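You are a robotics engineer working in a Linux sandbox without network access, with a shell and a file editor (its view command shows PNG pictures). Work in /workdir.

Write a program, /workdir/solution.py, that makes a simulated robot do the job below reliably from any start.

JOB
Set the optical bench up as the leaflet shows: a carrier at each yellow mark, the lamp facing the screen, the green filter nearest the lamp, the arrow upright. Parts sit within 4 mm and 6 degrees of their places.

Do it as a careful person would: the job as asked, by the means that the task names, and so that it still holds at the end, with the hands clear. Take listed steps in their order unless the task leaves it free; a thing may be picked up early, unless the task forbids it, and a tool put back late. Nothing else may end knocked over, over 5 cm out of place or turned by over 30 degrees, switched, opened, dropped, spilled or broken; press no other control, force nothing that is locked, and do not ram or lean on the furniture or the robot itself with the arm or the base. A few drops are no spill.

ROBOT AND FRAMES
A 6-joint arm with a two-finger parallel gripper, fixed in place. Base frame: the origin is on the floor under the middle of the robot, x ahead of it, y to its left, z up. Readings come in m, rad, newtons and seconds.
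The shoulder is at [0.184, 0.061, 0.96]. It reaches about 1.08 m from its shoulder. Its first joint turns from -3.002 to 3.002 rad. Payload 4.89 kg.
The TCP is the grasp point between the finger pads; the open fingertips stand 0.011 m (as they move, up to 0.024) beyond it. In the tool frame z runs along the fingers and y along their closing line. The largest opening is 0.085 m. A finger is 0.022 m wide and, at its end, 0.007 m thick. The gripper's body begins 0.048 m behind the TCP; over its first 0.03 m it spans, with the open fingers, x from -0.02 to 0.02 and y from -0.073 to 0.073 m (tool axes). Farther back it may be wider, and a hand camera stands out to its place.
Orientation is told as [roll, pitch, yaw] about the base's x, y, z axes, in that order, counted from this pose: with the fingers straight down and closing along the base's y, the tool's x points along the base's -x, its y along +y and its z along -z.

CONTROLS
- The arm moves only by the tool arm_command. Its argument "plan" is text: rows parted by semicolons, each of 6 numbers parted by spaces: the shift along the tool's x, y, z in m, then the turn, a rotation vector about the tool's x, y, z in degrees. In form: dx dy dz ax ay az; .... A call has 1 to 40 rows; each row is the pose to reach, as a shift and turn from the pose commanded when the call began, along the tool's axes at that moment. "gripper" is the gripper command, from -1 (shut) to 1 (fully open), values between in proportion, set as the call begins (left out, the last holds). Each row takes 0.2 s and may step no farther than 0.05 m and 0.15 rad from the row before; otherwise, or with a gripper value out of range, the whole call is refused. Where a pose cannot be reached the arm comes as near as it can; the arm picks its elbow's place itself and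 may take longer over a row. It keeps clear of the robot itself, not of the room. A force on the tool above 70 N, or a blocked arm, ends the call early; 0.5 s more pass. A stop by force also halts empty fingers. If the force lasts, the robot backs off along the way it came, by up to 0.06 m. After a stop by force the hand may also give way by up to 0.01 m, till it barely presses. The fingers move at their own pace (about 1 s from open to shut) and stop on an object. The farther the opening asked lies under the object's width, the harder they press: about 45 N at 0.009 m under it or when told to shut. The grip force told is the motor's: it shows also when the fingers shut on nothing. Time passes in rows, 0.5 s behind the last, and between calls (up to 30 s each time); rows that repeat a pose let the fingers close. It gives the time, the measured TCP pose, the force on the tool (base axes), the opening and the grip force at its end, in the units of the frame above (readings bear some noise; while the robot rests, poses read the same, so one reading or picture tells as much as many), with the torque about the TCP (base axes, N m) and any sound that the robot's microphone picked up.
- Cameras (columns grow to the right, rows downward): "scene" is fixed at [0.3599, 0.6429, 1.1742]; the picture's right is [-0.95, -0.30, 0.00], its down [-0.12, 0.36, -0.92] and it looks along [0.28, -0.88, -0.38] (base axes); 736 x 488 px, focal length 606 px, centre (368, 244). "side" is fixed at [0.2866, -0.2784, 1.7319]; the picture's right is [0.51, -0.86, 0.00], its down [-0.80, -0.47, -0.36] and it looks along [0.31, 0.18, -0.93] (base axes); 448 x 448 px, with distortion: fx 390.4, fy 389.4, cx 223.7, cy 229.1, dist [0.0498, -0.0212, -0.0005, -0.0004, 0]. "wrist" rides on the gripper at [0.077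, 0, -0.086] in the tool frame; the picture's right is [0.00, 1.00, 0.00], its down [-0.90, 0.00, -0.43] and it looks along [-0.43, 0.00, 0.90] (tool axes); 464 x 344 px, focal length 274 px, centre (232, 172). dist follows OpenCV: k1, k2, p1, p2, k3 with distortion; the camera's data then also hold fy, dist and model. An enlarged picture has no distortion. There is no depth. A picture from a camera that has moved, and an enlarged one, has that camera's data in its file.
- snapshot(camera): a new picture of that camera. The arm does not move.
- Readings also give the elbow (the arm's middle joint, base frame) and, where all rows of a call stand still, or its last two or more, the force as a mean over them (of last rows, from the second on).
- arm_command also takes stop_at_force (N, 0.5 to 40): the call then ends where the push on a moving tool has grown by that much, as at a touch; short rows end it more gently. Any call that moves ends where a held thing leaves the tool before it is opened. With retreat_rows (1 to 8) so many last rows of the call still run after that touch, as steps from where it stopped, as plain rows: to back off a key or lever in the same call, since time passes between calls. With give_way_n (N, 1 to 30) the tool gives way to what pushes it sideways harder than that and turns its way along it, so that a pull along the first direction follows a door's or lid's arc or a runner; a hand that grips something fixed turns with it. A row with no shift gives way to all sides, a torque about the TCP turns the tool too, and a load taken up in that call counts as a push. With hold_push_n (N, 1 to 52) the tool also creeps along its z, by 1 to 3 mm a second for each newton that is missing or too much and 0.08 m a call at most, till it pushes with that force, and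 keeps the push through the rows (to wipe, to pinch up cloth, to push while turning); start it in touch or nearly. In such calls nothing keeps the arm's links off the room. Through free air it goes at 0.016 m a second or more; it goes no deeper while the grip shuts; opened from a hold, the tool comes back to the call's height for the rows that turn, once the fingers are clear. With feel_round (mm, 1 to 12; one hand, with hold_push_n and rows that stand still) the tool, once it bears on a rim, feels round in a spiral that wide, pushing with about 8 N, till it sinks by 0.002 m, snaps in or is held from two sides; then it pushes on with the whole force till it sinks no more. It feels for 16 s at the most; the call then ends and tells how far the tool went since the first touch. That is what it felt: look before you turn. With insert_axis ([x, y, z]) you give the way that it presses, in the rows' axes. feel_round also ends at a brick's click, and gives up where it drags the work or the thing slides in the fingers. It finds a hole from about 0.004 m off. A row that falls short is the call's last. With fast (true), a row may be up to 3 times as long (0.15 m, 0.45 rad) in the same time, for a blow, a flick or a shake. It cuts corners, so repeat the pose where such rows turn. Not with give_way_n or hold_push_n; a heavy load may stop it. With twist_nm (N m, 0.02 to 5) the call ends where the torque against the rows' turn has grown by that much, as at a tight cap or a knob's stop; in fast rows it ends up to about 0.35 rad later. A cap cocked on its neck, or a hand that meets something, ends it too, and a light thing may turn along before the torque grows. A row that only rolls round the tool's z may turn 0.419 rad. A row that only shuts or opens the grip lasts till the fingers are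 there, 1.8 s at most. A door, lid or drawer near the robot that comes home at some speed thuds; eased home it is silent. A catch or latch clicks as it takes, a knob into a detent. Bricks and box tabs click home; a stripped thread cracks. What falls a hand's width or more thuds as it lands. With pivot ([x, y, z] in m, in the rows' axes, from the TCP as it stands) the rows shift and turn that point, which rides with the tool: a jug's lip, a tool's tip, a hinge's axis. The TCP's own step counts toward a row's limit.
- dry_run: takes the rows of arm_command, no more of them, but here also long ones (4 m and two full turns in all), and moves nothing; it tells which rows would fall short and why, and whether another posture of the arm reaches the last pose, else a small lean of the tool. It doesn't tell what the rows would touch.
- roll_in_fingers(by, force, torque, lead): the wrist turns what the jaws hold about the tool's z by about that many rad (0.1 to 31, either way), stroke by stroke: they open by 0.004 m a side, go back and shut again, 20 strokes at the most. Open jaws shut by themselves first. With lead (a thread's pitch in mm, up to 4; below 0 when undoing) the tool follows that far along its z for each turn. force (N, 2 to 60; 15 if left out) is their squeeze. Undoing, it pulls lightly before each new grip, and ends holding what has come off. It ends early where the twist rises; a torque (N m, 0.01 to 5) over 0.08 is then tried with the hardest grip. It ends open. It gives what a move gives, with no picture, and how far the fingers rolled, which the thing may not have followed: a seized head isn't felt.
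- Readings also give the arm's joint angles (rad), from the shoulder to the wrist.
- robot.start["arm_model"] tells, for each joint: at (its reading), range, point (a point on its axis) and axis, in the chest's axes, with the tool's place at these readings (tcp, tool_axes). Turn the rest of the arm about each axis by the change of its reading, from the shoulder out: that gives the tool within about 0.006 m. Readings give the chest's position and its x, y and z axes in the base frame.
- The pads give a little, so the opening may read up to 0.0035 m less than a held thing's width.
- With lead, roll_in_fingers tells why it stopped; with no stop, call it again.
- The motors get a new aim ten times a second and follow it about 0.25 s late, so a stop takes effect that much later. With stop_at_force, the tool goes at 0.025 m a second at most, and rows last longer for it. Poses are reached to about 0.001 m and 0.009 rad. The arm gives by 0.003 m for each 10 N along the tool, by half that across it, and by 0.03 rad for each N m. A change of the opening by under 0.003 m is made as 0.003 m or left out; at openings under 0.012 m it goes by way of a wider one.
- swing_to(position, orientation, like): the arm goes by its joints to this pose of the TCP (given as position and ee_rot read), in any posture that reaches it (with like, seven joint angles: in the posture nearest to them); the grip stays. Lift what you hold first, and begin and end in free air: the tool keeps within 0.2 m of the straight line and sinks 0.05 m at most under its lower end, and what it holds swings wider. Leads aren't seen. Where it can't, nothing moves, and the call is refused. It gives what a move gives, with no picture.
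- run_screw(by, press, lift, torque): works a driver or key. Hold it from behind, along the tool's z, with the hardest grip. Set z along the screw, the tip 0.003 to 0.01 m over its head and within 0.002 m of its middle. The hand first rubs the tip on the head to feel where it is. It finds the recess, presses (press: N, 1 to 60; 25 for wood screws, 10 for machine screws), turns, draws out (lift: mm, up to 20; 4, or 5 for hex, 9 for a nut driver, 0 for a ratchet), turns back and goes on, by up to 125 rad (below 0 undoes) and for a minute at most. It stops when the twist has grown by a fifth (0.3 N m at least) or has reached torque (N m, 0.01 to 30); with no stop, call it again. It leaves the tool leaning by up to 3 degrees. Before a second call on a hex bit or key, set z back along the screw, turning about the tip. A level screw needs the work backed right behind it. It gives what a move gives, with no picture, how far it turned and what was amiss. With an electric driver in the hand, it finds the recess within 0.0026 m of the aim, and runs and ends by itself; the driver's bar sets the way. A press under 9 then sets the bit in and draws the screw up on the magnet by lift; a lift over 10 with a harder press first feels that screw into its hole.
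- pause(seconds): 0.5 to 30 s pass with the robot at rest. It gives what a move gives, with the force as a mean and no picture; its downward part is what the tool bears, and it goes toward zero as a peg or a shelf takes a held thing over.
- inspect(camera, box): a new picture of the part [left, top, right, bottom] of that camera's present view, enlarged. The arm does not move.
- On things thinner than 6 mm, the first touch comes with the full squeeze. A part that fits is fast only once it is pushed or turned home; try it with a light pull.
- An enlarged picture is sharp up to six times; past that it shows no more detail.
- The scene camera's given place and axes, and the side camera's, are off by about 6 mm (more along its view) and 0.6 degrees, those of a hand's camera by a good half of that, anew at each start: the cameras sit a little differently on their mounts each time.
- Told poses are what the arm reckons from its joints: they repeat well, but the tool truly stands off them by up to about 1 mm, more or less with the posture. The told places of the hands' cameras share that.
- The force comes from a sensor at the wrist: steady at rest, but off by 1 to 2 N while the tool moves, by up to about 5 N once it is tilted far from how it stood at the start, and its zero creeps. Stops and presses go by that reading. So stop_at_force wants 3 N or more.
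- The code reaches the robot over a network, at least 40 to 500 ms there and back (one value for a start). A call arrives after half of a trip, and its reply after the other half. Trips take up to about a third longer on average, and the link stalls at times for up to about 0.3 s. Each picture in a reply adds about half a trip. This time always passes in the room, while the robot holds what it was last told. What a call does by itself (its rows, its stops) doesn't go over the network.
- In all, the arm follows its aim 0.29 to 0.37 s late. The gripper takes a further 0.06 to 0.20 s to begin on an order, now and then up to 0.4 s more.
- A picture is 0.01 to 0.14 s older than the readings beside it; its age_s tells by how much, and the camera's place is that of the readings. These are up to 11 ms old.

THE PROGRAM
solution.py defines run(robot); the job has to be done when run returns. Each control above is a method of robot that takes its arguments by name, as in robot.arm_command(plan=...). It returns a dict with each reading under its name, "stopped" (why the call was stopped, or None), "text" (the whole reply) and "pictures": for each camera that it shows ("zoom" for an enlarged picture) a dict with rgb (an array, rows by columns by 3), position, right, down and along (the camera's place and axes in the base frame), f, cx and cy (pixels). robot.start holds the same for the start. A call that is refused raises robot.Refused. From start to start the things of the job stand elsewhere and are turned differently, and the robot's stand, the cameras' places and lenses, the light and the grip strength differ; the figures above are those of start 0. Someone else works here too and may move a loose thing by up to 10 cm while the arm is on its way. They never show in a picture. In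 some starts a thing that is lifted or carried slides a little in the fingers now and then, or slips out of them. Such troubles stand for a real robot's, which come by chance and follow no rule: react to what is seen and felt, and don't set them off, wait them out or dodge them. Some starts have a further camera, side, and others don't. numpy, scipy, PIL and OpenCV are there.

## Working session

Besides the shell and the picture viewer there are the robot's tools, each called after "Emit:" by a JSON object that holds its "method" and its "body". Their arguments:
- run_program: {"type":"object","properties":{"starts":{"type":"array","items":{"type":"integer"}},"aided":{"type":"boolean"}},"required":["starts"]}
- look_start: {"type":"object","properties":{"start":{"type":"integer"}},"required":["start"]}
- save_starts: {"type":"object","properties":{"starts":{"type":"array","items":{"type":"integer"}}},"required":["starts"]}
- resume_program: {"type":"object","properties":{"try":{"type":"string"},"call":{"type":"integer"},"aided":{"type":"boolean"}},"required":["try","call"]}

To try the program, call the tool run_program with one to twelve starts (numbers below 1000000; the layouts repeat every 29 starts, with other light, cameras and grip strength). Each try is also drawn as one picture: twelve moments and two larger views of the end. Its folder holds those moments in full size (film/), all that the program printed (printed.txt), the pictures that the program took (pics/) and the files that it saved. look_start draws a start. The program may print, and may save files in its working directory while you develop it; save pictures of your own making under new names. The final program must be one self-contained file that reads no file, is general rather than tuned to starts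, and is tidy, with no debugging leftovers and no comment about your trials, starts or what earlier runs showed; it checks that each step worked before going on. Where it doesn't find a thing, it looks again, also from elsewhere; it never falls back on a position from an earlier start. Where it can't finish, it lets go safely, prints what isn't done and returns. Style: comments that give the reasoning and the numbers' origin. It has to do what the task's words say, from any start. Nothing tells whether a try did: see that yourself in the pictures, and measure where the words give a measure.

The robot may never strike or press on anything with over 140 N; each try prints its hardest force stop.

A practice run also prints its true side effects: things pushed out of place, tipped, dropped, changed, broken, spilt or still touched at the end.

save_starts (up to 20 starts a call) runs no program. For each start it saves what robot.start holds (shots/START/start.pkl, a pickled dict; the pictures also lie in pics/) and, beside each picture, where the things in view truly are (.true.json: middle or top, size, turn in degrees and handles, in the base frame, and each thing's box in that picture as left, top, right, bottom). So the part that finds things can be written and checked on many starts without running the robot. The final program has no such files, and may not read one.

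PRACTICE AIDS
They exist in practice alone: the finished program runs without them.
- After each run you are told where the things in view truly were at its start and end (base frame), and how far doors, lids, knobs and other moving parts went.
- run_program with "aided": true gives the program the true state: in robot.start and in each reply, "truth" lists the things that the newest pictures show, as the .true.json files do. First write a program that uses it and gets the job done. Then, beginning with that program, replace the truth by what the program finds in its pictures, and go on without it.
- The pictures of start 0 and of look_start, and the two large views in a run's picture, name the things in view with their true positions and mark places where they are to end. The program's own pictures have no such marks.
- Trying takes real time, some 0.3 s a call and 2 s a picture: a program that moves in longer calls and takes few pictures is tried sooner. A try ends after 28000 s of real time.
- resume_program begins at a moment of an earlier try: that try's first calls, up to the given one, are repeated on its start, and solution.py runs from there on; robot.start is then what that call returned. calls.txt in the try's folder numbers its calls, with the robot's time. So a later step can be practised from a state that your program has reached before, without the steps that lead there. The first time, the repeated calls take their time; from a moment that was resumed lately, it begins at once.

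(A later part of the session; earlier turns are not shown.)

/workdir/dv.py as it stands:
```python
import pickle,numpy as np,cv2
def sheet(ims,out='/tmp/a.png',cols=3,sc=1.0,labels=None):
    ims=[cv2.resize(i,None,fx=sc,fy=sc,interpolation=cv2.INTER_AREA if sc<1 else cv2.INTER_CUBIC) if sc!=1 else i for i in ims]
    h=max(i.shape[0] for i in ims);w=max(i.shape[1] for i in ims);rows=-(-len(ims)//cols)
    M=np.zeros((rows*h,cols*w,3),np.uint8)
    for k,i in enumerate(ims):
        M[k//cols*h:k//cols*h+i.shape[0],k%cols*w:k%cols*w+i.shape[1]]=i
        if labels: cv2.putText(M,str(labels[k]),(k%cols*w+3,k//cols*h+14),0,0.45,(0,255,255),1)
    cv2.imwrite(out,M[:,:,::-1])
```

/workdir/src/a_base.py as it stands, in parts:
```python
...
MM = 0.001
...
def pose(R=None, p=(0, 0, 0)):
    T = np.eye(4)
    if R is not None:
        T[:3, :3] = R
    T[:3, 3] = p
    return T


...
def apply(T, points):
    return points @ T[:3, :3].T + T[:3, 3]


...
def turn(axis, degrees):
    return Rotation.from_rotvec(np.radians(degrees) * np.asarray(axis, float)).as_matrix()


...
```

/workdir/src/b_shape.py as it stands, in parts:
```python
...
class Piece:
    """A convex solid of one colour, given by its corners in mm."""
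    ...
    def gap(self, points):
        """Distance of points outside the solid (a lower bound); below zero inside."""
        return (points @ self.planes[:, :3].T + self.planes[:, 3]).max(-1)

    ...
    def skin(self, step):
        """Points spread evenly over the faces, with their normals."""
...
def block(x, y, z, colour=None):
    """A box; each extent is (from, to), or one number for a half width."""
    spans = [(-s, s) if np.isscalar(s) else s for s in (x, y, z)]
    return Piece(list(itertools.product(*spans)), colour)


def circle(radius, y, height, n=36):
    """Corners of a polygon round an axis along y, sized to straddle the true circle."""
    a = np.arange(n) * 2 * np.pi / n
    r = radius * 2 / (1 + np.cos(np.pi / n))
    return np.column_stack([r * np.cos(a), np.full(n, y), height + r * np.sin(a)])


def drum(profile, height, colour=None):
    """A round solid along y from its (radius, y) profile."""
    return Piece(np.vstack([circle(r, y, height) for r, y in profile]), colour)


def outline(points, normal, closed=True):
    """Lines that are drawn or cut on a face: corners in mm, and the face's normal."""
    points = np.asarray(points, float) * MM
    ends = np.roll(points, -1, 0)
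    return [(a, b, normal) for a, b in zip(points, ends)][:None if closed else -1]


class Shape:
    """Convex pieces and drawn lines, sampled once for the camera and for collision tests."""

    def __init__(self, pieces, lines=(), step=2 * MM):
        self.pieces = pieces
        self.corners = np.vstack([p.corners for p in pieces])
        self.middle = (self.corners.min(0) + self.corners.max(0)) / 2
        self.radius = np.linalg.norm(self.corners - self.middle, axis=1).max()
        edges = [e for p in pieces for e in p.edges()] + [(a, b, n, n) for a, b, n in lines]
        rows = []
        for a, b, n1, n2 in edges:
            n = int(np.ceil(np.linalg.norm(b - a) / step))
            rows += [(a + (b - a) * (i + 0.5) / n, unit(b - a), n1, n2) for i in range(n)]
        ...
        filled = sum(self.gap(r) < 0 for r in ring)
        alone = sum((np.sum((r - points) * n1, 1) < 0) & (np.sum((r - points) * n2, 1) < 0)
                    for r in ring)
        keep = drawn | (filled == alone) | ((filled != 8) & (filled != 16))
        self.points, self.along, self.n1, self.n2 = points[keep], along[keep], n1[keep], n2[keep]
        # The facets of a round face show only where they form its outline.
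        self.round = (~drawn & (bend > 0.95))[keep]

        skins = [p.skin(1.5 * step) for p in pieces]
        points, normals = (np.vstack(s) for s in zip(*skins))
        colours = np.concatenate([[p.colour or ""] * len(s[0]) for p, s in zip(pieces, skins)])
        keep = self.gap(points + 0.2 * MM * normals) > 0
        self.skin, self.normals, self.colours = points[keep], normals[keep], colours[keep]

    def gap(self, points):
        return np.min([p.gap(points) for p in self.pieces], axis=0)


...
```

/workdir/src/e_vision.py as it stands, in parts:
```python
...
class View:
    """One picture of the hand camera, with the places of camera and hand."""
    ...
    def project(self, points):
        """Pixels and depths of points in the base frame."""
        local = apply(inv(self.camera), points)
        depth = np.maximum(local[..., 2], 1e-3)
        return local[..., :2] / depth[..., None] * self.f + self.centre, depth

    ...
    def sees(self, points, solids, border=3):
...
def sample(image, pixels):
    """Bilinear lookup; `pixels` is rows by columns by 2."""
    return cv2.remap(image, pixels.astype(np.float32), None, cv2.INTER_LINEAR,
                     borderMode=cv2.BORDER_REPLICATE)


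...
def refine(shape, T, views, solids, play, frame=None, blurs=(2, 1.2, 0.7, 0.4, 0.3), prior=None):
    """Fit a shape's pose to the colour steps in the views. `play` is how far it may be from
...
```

View /tmp/a.png

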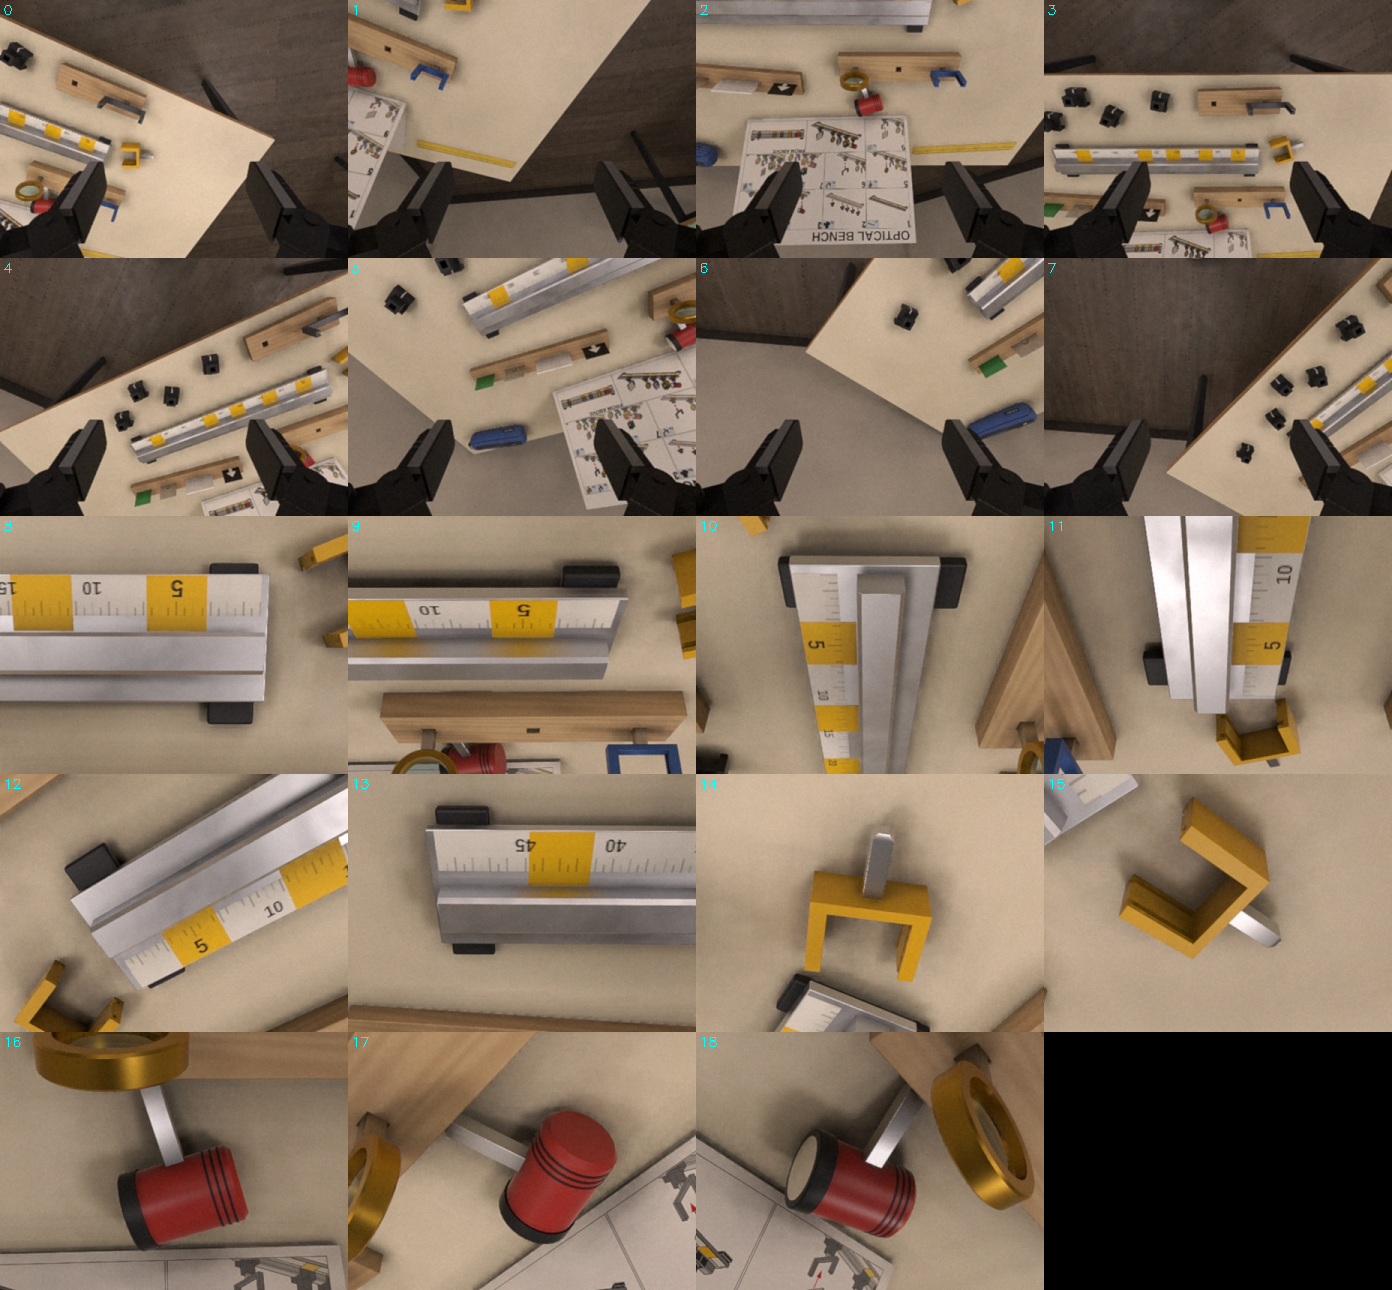

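```bash
cd /workdir; cat > t2.py <<'E'
import sys
from dv import *
ims=[];lab=[]
for s in [30,2,33,6,41,15,46,23,55,27,48,0]:
    items,truth,st=pickle.load(open(f'runs/009_start{s}/log.pkl','rb'))
    for k in map(int,sys.argv[1].split(',')):
        ims.append(items[k]['pic']['rgb']);lab.append(f'{s}:{k}')
sheet(ims,cols=int(sys.argv[2]),sc=float(sys.argv[3]),labels=lab)
E
python3 t2.py 3 3 1.0
```

```text
(no output)
```

View /tmp/a.png

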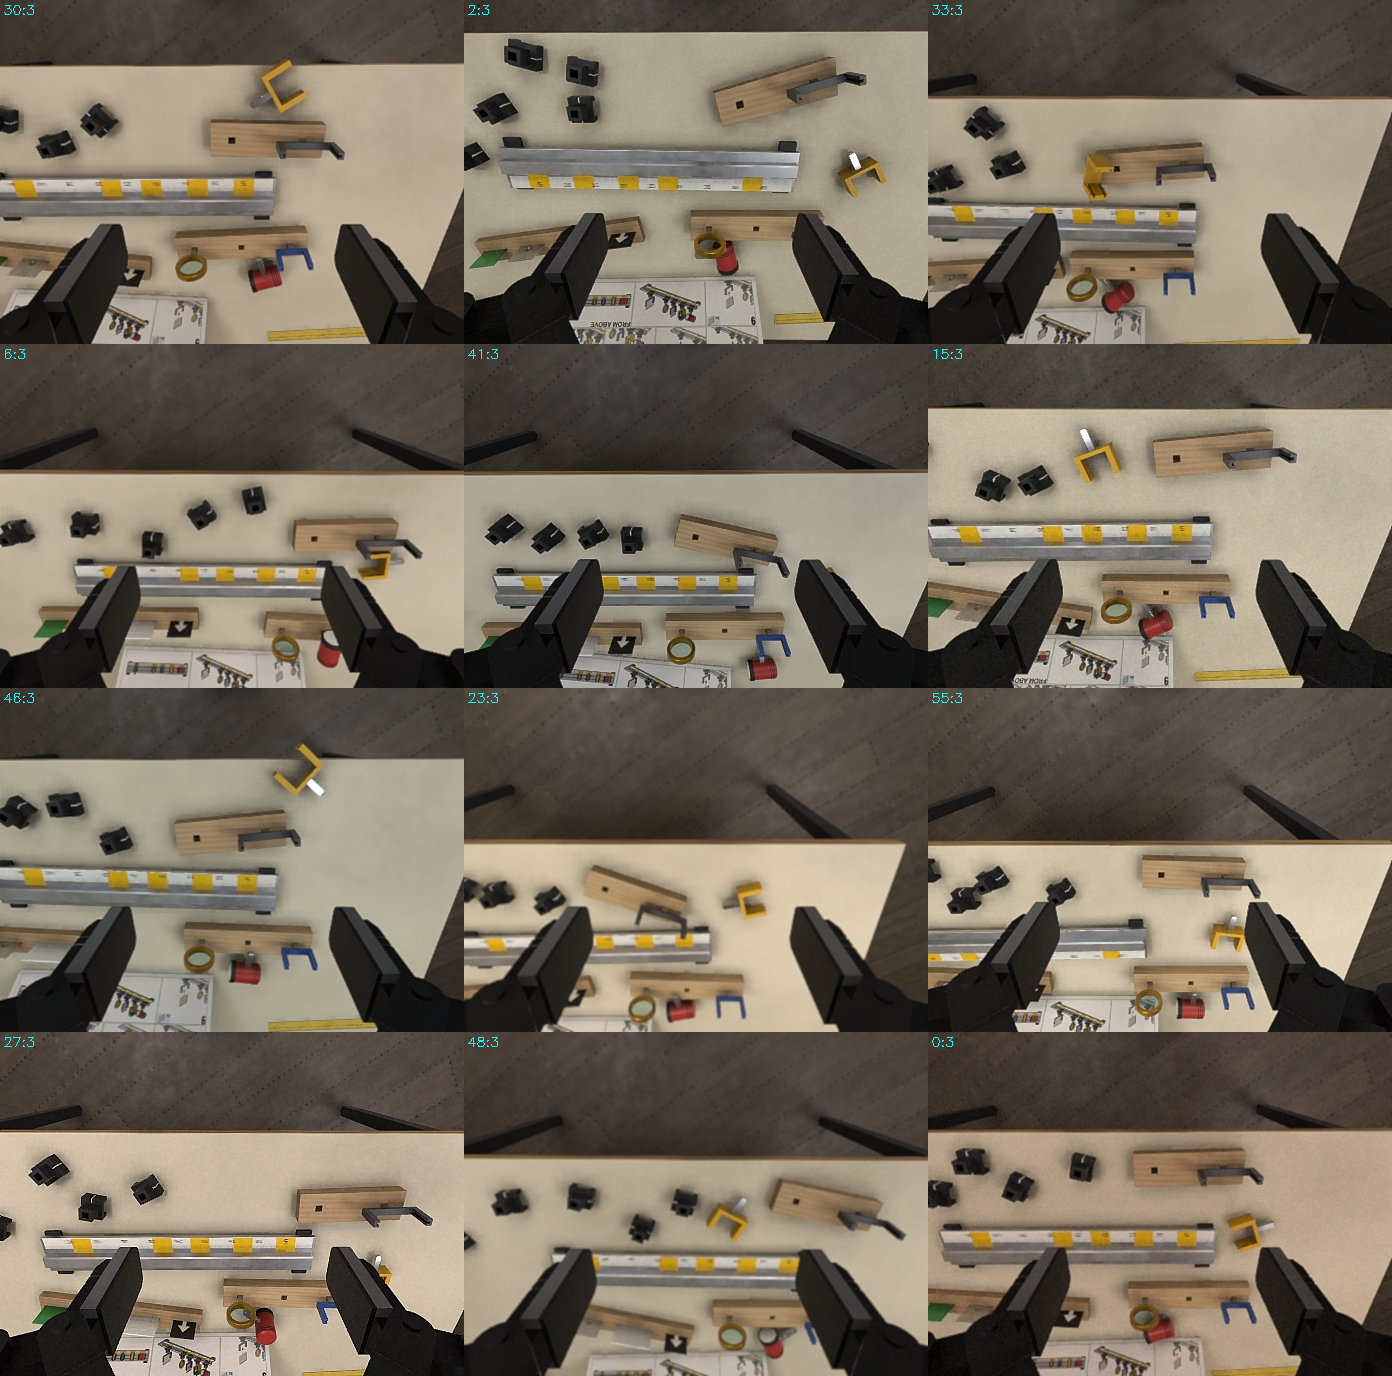

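```bash
cd /workdir; python3 - <<'E'
from dv import *
items=pickle.load(open('runs/008_start0/log.pkl','rb'))
print([(k,i['tag']) for k,i in enumerate(items)])
ks=[k for k,i in enumerate(items) if i['tag'] in('arrow','screen','aperture','filter','single','wide')]
sheet([items[k]['pic']['rgb'] for k in ks][:20],cols=4,sc=0.75,labels=ks)
E
```

```text
[(0, 'carrier'), (1, 'carrier'), (2, 'carrier'), (3, 'carrier'), (4, 'carrier'), (5, 'carrier'), (6, 'carrier'), (7, 'rail'), (8, 'rail'), (9, 'rail'), (10, 'rail'), (11, 'rail'), (12, 'rail'), (13, 'rail'), (14, 'rail'), (15, 'rail'), (16, 'rail'), (17, 'double'), (18, 'double'), (19, 'double'), (20, 'double'), (21, 'holderA'), (22, 'holderA'), (23, 'single'), (24, 'single'), (25, 'single'), (26, 'single'), (27, 'lens'), (28, 'lens'), (29, 'lens'), (30, 'lens'), (31, 'lamp'), (32, 'lamp'), (33, 'lamp'), (34, 'lamp'), (35, 'wide'), (36, 'wide'), (37, 'wide'), (38, 'holderB'), (39, 'holderB'), (40, 'arrow'), (41, 'arrow'), (42, 'arrow'), (43, 'screen'), (44, 'screen'), (45, 'aperture'), (46, 'aperture'), (47, 'filter'), (48, 'filter'), (49, 'leaflet'), (50, 'leaflet'), (51, 'leaflet'), (52, 'fingers'), (53, 'fingers'), (54, 'fingers'), (55, 'fingers'), (56, 'fingers'), (57, 'fingers')]
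```

View /tmp/a.png

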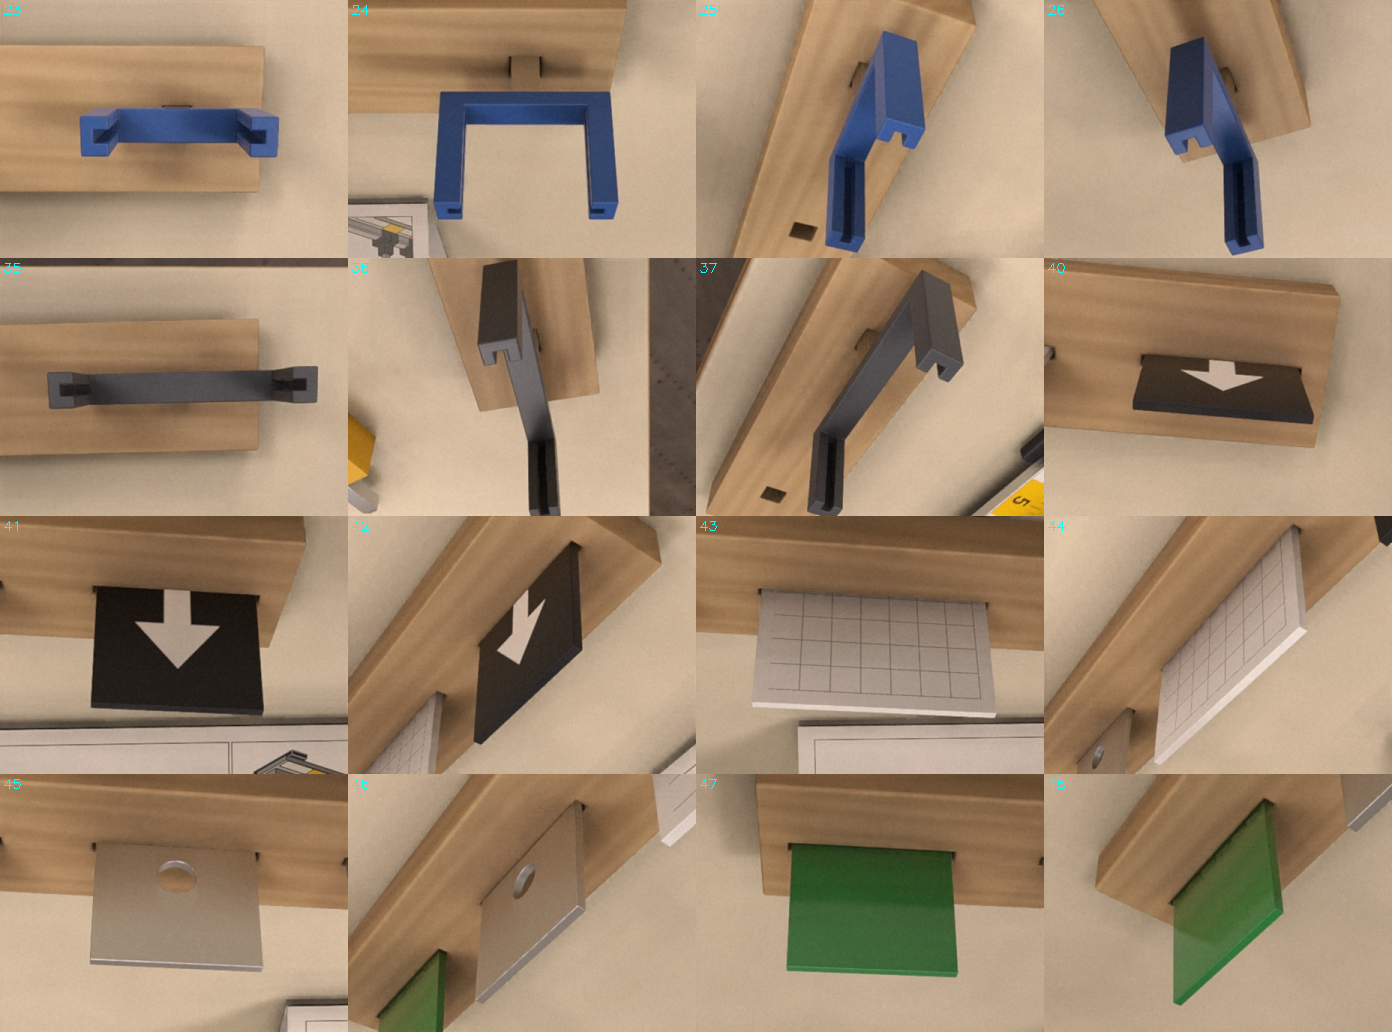

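```bash
cd /workdir; python3 - <<'E'
import pickle,numpy as np
W=pickle.load(open('W1.pkl','rb'))
print(type(W),len(W))
w,D=W[0],W[1]
for k,v in D.items(): print(k,{a:round(float(b),2) for a,b in v.items()})
np.set_printoptions(precision=4,suppress=True)
for k,v in (w.items() if isinstance(w,dict) else enumerate(w)):
    print(k, v[0] if isinstance(v,(tuple,list)) else '', (v[1] if isinstance(v,(tuple,list)) else v)[:3,3])
items,truth,st=pickle.load(open('runs/009_start0/log.pkl','rb'))
for t in truth: print(t['name'],t['centre'],t['size'],t['yaw'],t['tilt'])
print(st.keys())
print({k:v for k,v in items[0]['pic'].items() if k!='rgb'})
print(items[0]['last']['text'])
E
```

```text
<class 'tuple'> 4
carrier {'x': 17.85, 'y': 19.85, 'ch': 12.55, 'chz': 11.59, 'deck': 19.53, 't': 10.77, 'top': 43.34, 'hole': 5.64, 'w': 0.83}
single {'tip': 3.0, 'post': 4.96, 'taper': 3.0, 'w': 29.31, 't': 5.91, 'bar0': 34.45, 'bar1': 39.67, 'top': 77.89, 'gx': 25.59, 'g': 2.01, 'in': 21.15}
wide {'tip': 3.0, 'post': 4.85, 'taper': 3.0, 'w': 44.27, 't': 5.89, 'bar0': 34.25, 'bar1': 39.81, 'top': 77.94, 'gx': 40.57, 'g': 1.97, 'in': 36.26}
double {'tip': 3.12, 'post': 4.97, 'taper': 2.61, 'w': 29.44, 't': 13.84, 'bar0': 33.91, 'bar1': 39.88, 'top': 77.84, 'gx': 25.55, 'g': 2.04, 's': 9.21, 'in': 21.07}
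lens {'tip': 3.0, 'post': 4.94, 'taper': 3.0, 'r': 27.92, 't': 6.0, 'c': 0.97, 'h': 65.0, 'ri': 20.9}
lamp {'tip': 3.11, 'post': 4.92, 'taper': 2.89, 'h': 64.94, 'r': 21.11, 'R': 22.32, 'rb': 17.95, 'y0': -29.97, 'y1': -24.05, 'y2': 21.95, 'y3': 31.47, 'y4': 32.01, 'Rf': 21.72, 'rg': 17.99}
arrow {'w': 24.85, 't': 1.47, 'h': 56.0}
filter {'w': 24.88, 't': 1.42, 'h': 56.0}
aperture {'w': 25.0, 't': 1.43, 'h': 56.0}
screen {'w': 39.97, 't': 1.51, 'h': 60.0}
rail {'L': 254.61, 'Lr': 249.94, 'y0': -45.55, 'y1': 29.35, 'z0': 7.16, 'z1': 15.02, 'r': 11.97, 'c': 2.41, 'cz': 2.68, 'top': 31.44, 'f0': 220.44, 'f1': 249.49, 'fy0': -53.37, 'fy1': 45.28, 'mw': 17.93, 'm0': -200.14, 'm1': -119.97, 'm2': -39.75, 'm3': 27.88, 'm4': 180.08}
holderA {'L': 124.8, 'w': 27.73, 'h': 23.75, 'hole': 5.81, 'a': 90.33}
holderB {'L': 89.71, 'w': 27.85, 'h': 23.55, 'hole': 5.73, 'a': 56.07}
rack {'L': 168.93, 'w': 18.18, 'h': 16.29, 'hole': 5.0}
leaflet {'w': 202.33, 'h': 315.6}
carrier  [ 0.516  -0.3052  0.7409]
rail  [ 0.6908 -0.1486  0.7431]
single  [0.8058 0.153  0.7453]
lens  [ 0.8059 -0.0291  0.7453]
wide  [0.525  0.1046 0.7454]
double  [0.6326 0.2104 0.7543]
lamp  [ 0.8401 -0.0197  0.7443]
arrow  [ 0.8464 -0.1875  0.7433]
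screen  [ 0.8381 -0.2819  0.7433]
aperture  [ 0.8295 -0.3764  0.7433]
filter  [ 0.8222 -0.4563  0.7431]
holderA  [0.8058 0.061  0.7403]
holderB  [0.5262 0.0487 0.7406]
rack  [ 0.8314 -0.3217  0.7479]
leaflet  [ 0.9447 -0.1125  0.7539]
bench rail [0.686, -0.149, 0.757] [0.51, 0.1, 0.034] -90.0 0
rail carrier [0.525, -0.127, 0.762] [0.036, 0.04, 0.044] 75.0 0
rail carrier [0.56, -0.24, 0.762] [0.036, 0.04, 0.044] 59.0 0
rail carrier [0.515, -0.306, 0.762] [0.036, 0.04, 0.044] -92.0 0
rail carrier [0.572, -0.379, 0.762] [0.036, 0.04, 0.044] -99.0 0
rail carrier [0.587, -0.51, 0.762] [0.036, 0.04, 0.044] -163.0 0
single frame [0.805, 0.152, 0.784] [0.059, 0.012, 0.078] -90.0 0
bench lamp [0.879, -0.007, 0.756] [0.045, 0.062, 0.088] 12.0 74
mounted lens [0.805, -0.03, 0.791] [0.056, 0.012, 0.093] -90.0 0
wide frame [0.524, 0.104, 0.784] [0.089, 0.012, 0.078] -89.0 0
double frame [0.646, 0.174, 0.754] [0.059, 0.028, 0.078] 21.0 90
arrow target [0.845, -0.188, 0.771] [0.05, 0.003, 0.056] -95.0 2
picture screen [0.836, -0.283, 0.773] [0.08, 0.003, 0.06] -95.0 2
aperture plate [0.828, -0.377, 0.771] [0.05, 0.003, 0.056] -95.0 2
colour filter [0.822, -0.457, 0.771] [0.05, 0.003, 0.056] -95.0 2
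post holder [0.525, 0.048, 0.752] [0.18, 0.056, 0.024] -89.0 0
dict_keys(['stopped', 'text', 't', 'position', 'ee_rot', 'contact_force', 'ft_torque', 'finger_gap', 'finger_force', 'joint angles', 'elbow', 'chest position', 'chest axes', 'truth', 'arm_model'])
{'position': array([0.3532, 0.1368, 1.1864]), 'right': array([-0.4205,  0.9073,  0.0024]), 'down': array([0.819 , 0.3784, 0.4313]), 'along': array([ 0.3904,  0.1834, -0.9022]), 'f': 274.4, 'cx': 232.0, 'cy': 172.0, 'age_s': 0.027}
t: 4.4
position: [0.4223, 0.1688, 1.1]
ee_rot: [0.002, -0.002, 0.433]
contact_force: [0.2, -0.4, 0.5]
mean force: [0.33, -0.17, 0.7]
ft_torque: [0.04, 0.03, -0.02]
finger_gap: 0.0853
finger_force: 0.2
joint angles: [0.093, -0.274, 0.0, 1.915, 1.641, 1.567, -0.34]
elbow: [-0.055, -0.0038, 1.3691]
joints allow a turn about the tool's z of: [3.316, -2.618]
chest position: [-0.0001, -0.0, 0.9602]
chest axes: [[1.0, 0.0, 0.0], [0.0, 1.0, 0.0], [0.0, 0.0, 1.0]]
```

```bash
cd /workdir; cat > src/f_parts.py <<'E'


# ---------------------------------------------------------------- the things of the job
# All sizes are in mm, measured on enlarged pictures. They are the sizes that a camera sees,
# which rounded edges make about 0.15 mm smaller a side than the solids.

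def square(half, z, x=0):
    return [(x - half, -half, z), (x + half, -half, z), (x + half, half, z), (x - half, half, z)]


def post(top):
    """The square steel post of a mounted part. Its tapered tip is the part's origin."""
    return Piece(square(3, 0) + square(5, 3) + square(5, top))


def carrier_shape():
    pieces = [block(17.85, (s * 12.55, s * 19.85), (0, 12), "dark") for s in (1, -1)]
    pieces += [block(17.85, 19.85, (12, 19.9), "dark"), block(10.8, 10.8, (19.9, 43.75), "dark")]
    lines = outline(square(5.6, 43.75), Z)
    for s, x in itertools.product((1, -1), (0.83, -0.83)):      # the white index line
        lines += outline([(x, s * 10.8, 19.9), (x, s * 19.85, 19.9)], Z, False)
        lines += outline([(x, s * 19.85, 3), (x, s * 19.85, 19.9)], s * Y, False)
    return Shape(pieces, lines)


def frame_shape(half_width, half_depth, grooves, colour):
    """A bar on a post, and two uprights with grooves 4 mm wide."""
    pieces = [post(34.1), block(half_width, half_depth, (34.1, 39.85), colour)]
    walls = [-half_depth] + [y + side for y in grooves for side in (-2, 2)] + [half_depth]
    for s in (1, -1):
        lip, back = s * (half_width - 8.2), s * (half_width - 3.8)
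        pieces.append(block((back, s * half_width), half_depth, (39.85, 77.9), colour))
        pieces += [block((lip, back), wall, (39.85, 77.9), colour)
                   for wall in zip(walls[::2], walls[1::2])]
    return Shape(pieces)


def lens_shape():
    ring = drum([(26.9, -6), (27.9, -5), (27.9, 5), (26.9, 6)], 65, "brass")
    lines = outline(circle(20.9, 6, 65), Y) + outline(circle(20.9, -6, 65), -Y)
    return Shape([post(38), ring], lines, paint=lambda p, colour:
                 np.where(np.hypot(p[:, 0], p[:, 2] - 65) < 21, "", colour))


def lamp_shape():
    """The lamp shines along its +y."""
    pieces = [post(45), drum([(18, -30), (21.1, -24), (21.1, 22)], 65, "red"),
              drum([(22.3, 22), (22.3, 31.5), (21.7, 32)], 65, "dark")]
    return Shape(pieces, outline(circle(18, 32, 65), Y), paint=lambda p, colour:
                 np.where((p[:, 1] > 31.9) & (np.hypot(p[:, 0], p[:, 2] - 65) < 18), "", colour))


def slide_shape(half_width, height, colour, figure=(), paint=None):
    """A plate 3 mm thick, with a figure (x, z) on both faces."""
    lines = [edge for s in (1, -1) if len(figure)
             for edge in outline([(x, s * 1.45, z) for x, z in figure], s * Y)]
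    return Shape([block(half_width, 1.45, (0, height), colour)], lines, paint)


def arrow_shape():
    figure = [(0, 43.5), (13, 27), (4.2, 27), (4.2, 8), (-4.2, 8), (-4.2, 27), (-13, 27)]
    return slide_shape(24.9, 56, "dark", figure, lambda p, colour:
                       np.where((np.abs(p[:, 0]) < 11) & (np.abs(p[:, 2] - 25) < 17), "", colour))


def rail_shape(marks):
    """The rail's origin is on the table under the ridge; its scale runs along +x."""
    ridge = [(x, s * y, z) for x in (-250, 250) for s in (1, -1)
             for y, z in ((12, 18), (12, 31.4), (9.6, 34))]
    pieces = [block(254.6, (-45.5, 29.4), (10, 18)), Piece(ridge)]
    pieces += [block((s * 220.4, s * 249.5), (-53.4, 45.3), (3, 10), "dark") for s in (1, -1)]
    lines = [edge for mark in marks for s in (1, -1)
             for edge in outline([(mark + s * 18, y, 18) for y in (-44.5, -13)], Z, False)]
    return Shape(pieces, lines, step=3 * MM)


def wood_shape(half_length, half_width, height, holes=()):
    lines = [edge for x in holes for edge in outline(square(5.75, height, x), Z)]
    return Shape([block(half_length, half_width, (0, height), "wood")], lines, step=3 * MM)
E
python3 - <<'E'
s=open('/workdir/src/b_shape.py').read()
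s=s.replace('''    """Convex pieces and drawn lines, sampled once for the camera and for collision tests."""

    def __init__(self, pieces, lines=(), step=2 * MM):''','''    """Convex pieces and drawn lines, sampled once for the camera and for collision tests.
    `paint` may change the pieces' colours point by point."""

    def __init__(self, pieces, lines=(), paint=None, step=1.5 * MM):''')
s=s.replace('''        keep = self.gap(points + 0.2 * MM * normals) > 0
''','''        if paint:
            colours = paint(points / MM, colours)
        keep = self.gap(points + 0.2 * MM * normals) > 0
''').replace("skins = [p.skin(1.5 * step) for p in pieces]","skins = [p.skin(2 * step) for p in pieces]")
open('/workdir/src/b_shape.py','w').write(s)
E
cat > t3.py <<'E'
from dv import *
for f in ['a_base','b_shape','c_hand','d_kin','e_vision','f_parts']: exec(open(f'src/{f}.py').read())
import json
SH={'rail carrier':carrier_shape(),'single frame':frame_shape(29.35,5.9,[0],'blue'),'wide frame':frame_shape(44.3,5.9,[0],'grey'),'mounted lens':lens_shape(),
'arrow target':arrow_shape(),'picture screen':slide_shape(40,60,'white'),'aperture plate':slide_shape(25,56,'steel'),'colour filter':slide_shape(25,56,'green'),
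'post holder':None,'double frame':frame_shape(29.4,13.85,[-9.2,9.2],'yellow'),'bench lamp':Shape([drum([(15,-10),(15,10)],65,'red')]),
'bench rail':Shape([block((m-15,m+15),(-40,-20),(17,18),'mark') for m in(-200,-120,-40,28,180)]+[block((60,150),(-42,-25),(17,18),'scale'),block(240,8,(33,34),'alu')])}
data={}
for s in [30,2,33,6,41,15,46,23,55,27,48,0]:
    items,truth,st=pickle.load(open(f'runs/009_start{s}/log.pkl','rb'))
    for k,it in enumerate(items):
        v=View(it['pic'],0.085,np.eye(4))
        L=np.log(v.smooth+2);uv=np.dstack([L[...,0]-L[...,1],L[...,2]-L[...,1],L[...,1]])
        b=uv[(v.smooth[...,1]>0.6*np.percentile(v.smooth[...,1],90))]
        H,xe,ye=np.histogram2d(b[:,0],b[:,1],bins=[np.arange(-.3,.5,.01),np.arange(-.6,.2,.01)])
        H=cv2.GaussianBlur(H,(0,0),1);i,j=np.unravel_index(H.argmax(),H.shape)
        t=b[np.hypot(b[:,0]-xe[i]-.005,b[:,1]-ye[j]-.005)<.025];ref=np.median(t,0)
        if k<19 and s in(0,46,23): print(s,k,ref.round(2),end=' | ')
        uv=uv-ref
        if k not in(0,2,3,4,5):continue
        for t in truth:
            sh=SH.get(t['name'])
            if t['name']=='post holder': sh=Shape([block(80,20,(23,24),'wood')]);T=pose(turn(Z,t['yaw']),np.array(t['centre'])-[0,0,.012])
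            elif t['name']=='bench rail': T=pose(turn(Z,t['yaw']),np.array(t['centre'])-[0,0,.017]+turn(Z,t['yaw'])@[0,.004,0])
            elif sh is None: continue
            else:
                R=turn(Z,t['yaw'])@(turn(X,t['tilt']) if t['name']=='double frame' else np.eye(3));T=pose(R,np.array(t['centre'])-R@sh.middle)
            if t['name'] not in('bench rail','post holder','bench lamp'): T,q=refine(sh,T,[v],[],(4,4,1,1,1,2),blurs=(4,2,1.5))
            P=apply(T,sh.skin);m=v.sees(P,[(sh.pieces,T)])
            if t['foot_top_z'][0]<0.75 and 'frame' not in t['name']: m&=P[:,2]>0.7575
            if m.sum()<5: continue
            val=sample(uv.astype(np.float32),v.project(P[m])[0][None])[0]
            for c in set(sh.colours[m]):
                if c: data.setdefault(c if c!='dark' else t['name'],[]).append(val[sh.colours[m]==c])
print()
for c,d in data.items():
    d=np.vstack(d);print('%-14s'%c,len(d),*[np.percentile(d[:,k],[10,25,50,75,90]).round(2) for k in range(3)])
E
python3 t3.py
```

```text
46 0 [ 0.03 -0.12  5.09] | 46 1 [ 0.03 -0.12  5.11] | 46 2 [ 0.03 -0.12  5.14] | 46 3 [ 0.03 -0.12  5.14] | 46 4 [ 0.03 -0.12  4.98] | 46 5 [ 0.03 -0.12  5.12] | 46 6 [ 0.03 -0.08  4.79] | 46 7 [ 0.03 -0.12  5.1 ] | 46 8 [ 0.03 -0.12  5.05] | 46 9 [ 0.03 -0.13  4.76] | 46 10 [ 0.03 -0.11  5.05] | 46 11 [ 0.03 -0.12  5.05] | 46 12 [ 0.03 -0.13  4.96] | 46 13 [ 0.03 -0.12  5.01] | 46 14 [ 0.03 -0.11  5.01] | 46 15 [ 0.03 -0.13  5.06] | 46 16 [ 0.03 -0.13  5.02] | 46 17 [ 0.03 -0.13  5.09] | 23 0 [ 0.08 -0.16  5.31] | 23 1 [ 0.08 -0.15  5.32] | 23 2 [ 0.08 -0.16  5.29] | 23 3 [ 0.08 -0.16  5.27] | 23 4 [ 0.08 -0.16  5.28] | 23 5 [ 0.08 -0.16  5.22] | 23 6 [ 0.08 -0.12  4.81] | 23 7 [ 0.08 -0.16  5.25] | 23 8 [ 0.08 -0.15  5.12] | 23 9 [ 0.08 -0.16  5.21] | 23 10 [ 0.08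 -0.17  5.09] | 23 11 [ 0.08 -0.16  5.12] | 23 12 [ 0.08 -0.15  5.19] | 23 13 [ 0.08 -0.16  5.13] | 23 14 [ 0.08 -0.16  5.27] | 23 15 [ 0.08 -0.15  5.17] | 23 16 [ 0.08 -0.17  5.15] | 23 17 [ 0.08 -0.16  5.18] | 23 18 [ 0.08 -0.16  5.19] | 0 0 [ 0.12 -0.16  5.24] | 0 1 [ 0.12 -0.16  5.13] | 0 2 [ 0.12 -0.17  5.07] | 0 3 [ 0.12 -0.16  5.07] | 0 4 [ 0.12 -0.17  5.14] | 0 5 [ 0.12 -0.17  5.07] | 0 6 [ 0.13 -0.13  4.81] | 0 7 [ 0.12 -0.17  5.11] | 0 8 [ 0.12 -0.16  4.98] | 0 9 [ 0.13 -0.17  5.  ] | 0 10 [ 0.13 -0.18  4.96] | 0 11 [ 0.13 -0.18  4.97] | 0 12 [ 0.12 -0.17  5.05] | 0 13 [ 0.13 -0.17  4.98] | 0 14 [ 0.12 -0.16  5.17] | 0 15 [ 0.12 -0.16  5.09] | 0 16 [ 0.13 -0.18  4.85] | 0 17 [ 0.13 -0.17  5.08] | 0 18 [ 0.13 -0.17  4.96] | 
mark           13260 [0.13 0.16 0.17 0.17 0.18] [-1.77 -1.65 -1.43 -1.15 -0.68] [-0.23 -0.18 -0.13 -0.08 -0.04]
alu            36647 [-0.06 -0.05 -0.04 -0.03 -0.03] [0.09 0.1  0.11 0.13 0.14] [-0.5  -0.43 -0.36 -0.25 -0.13]
blue           8882 [-0.38 -0.29 -0.16 -0.06 -0.  ] [0.11 0.21 0.38 0.53 0.6 ] [-1.13 -0.99 -0.86 -0.61 -0.39]
brass          8818 [0.08 0.14 0.21 0.25 0.27] [-1.01 -0.85 -0.6  -0.32 -0.16] [-0.91 -0.8  -0.7  -0.56 -0.39]
grey           10473 [-0.06 -0.03  0.    0.05  0.09] [-0.06  0.    0.05  0.11  0.16] [-1.28 -1.12 -0.95 -0.78 -0.6 ]
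yellow         15817 [0.11 0.15 0.19 0.23 0.25] [-1.17 -0.97 -0.69 -0.44 -0.24] [-0.98 -0.75 -0.53 -0.3  -0.16]
wood           19118 [0.01 0.11 0.13 0.13 0.14] [-0.17 -0.16 -0.15 -0.12  0.07] [-0.98 -0.65 -0.38 -0.29 -0.25]
red            5581 [-0.01  0.04  0.42  0.88  1.  ] [-0.11 -0.02  0.02  0.07  0.1 ] [-1.72 -1.51 -1.16 -0.8  -0.41]
arrow target   8381 [0.01 0.04 0.07 0.12 0.16] [-0.18 -0.12 -0.04 -0.    0.02] [-1.91 -1.79 -1.58 -1.1  -0.73]
white          16941 [-0.02 -0.01 -0.01  0.01  0.05] [-0.01  0.05  0.06  0.07  0.08] [-0.53 -0.4  -0.22 -0.11 -0.03]
scale          6751 [-0.05 -0.05 -0.04 -0.04 -0.04] [0.09 0.09 0.1  0.1  0.1 ] [-0.05  0.04  0.1   0.14  0.16]
rail carrier   32313 [-0.05 -0.04 -0.02 -0.    0.01] [0.01 0.05 0.09 0.13 0.16] [-1.93 -1.75 -1.52 -1.24 -0.81]
steel          8121 [0.02 0.05 0.07 0.09 0.12] [-0.12 -0.09 -0.06 -0.03 -0.  ] [-0.75 -0.67 -0.52 -0.42 -0.32]
green          6831 [-0.67 -0.62 -0.51 -0.31 -0.15] [-0.59 -0.55 -0.46 -0.35 -0.19] [-0.87 -0.75 -0.6  -0.48 -0.34]
```

```bash
cd /workdir; python3 - <<'E'
from dv import *
items=pickle.load(open('runs/008_start0/log.pkl','rb'))
ks=[49,50,51,52,53,54,55,56,57]
sheet([items[k]['pic']['rgb'] for k in ks],cols=3,sc=0.9,labels=ks)
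E
```

```text
(no output)
```

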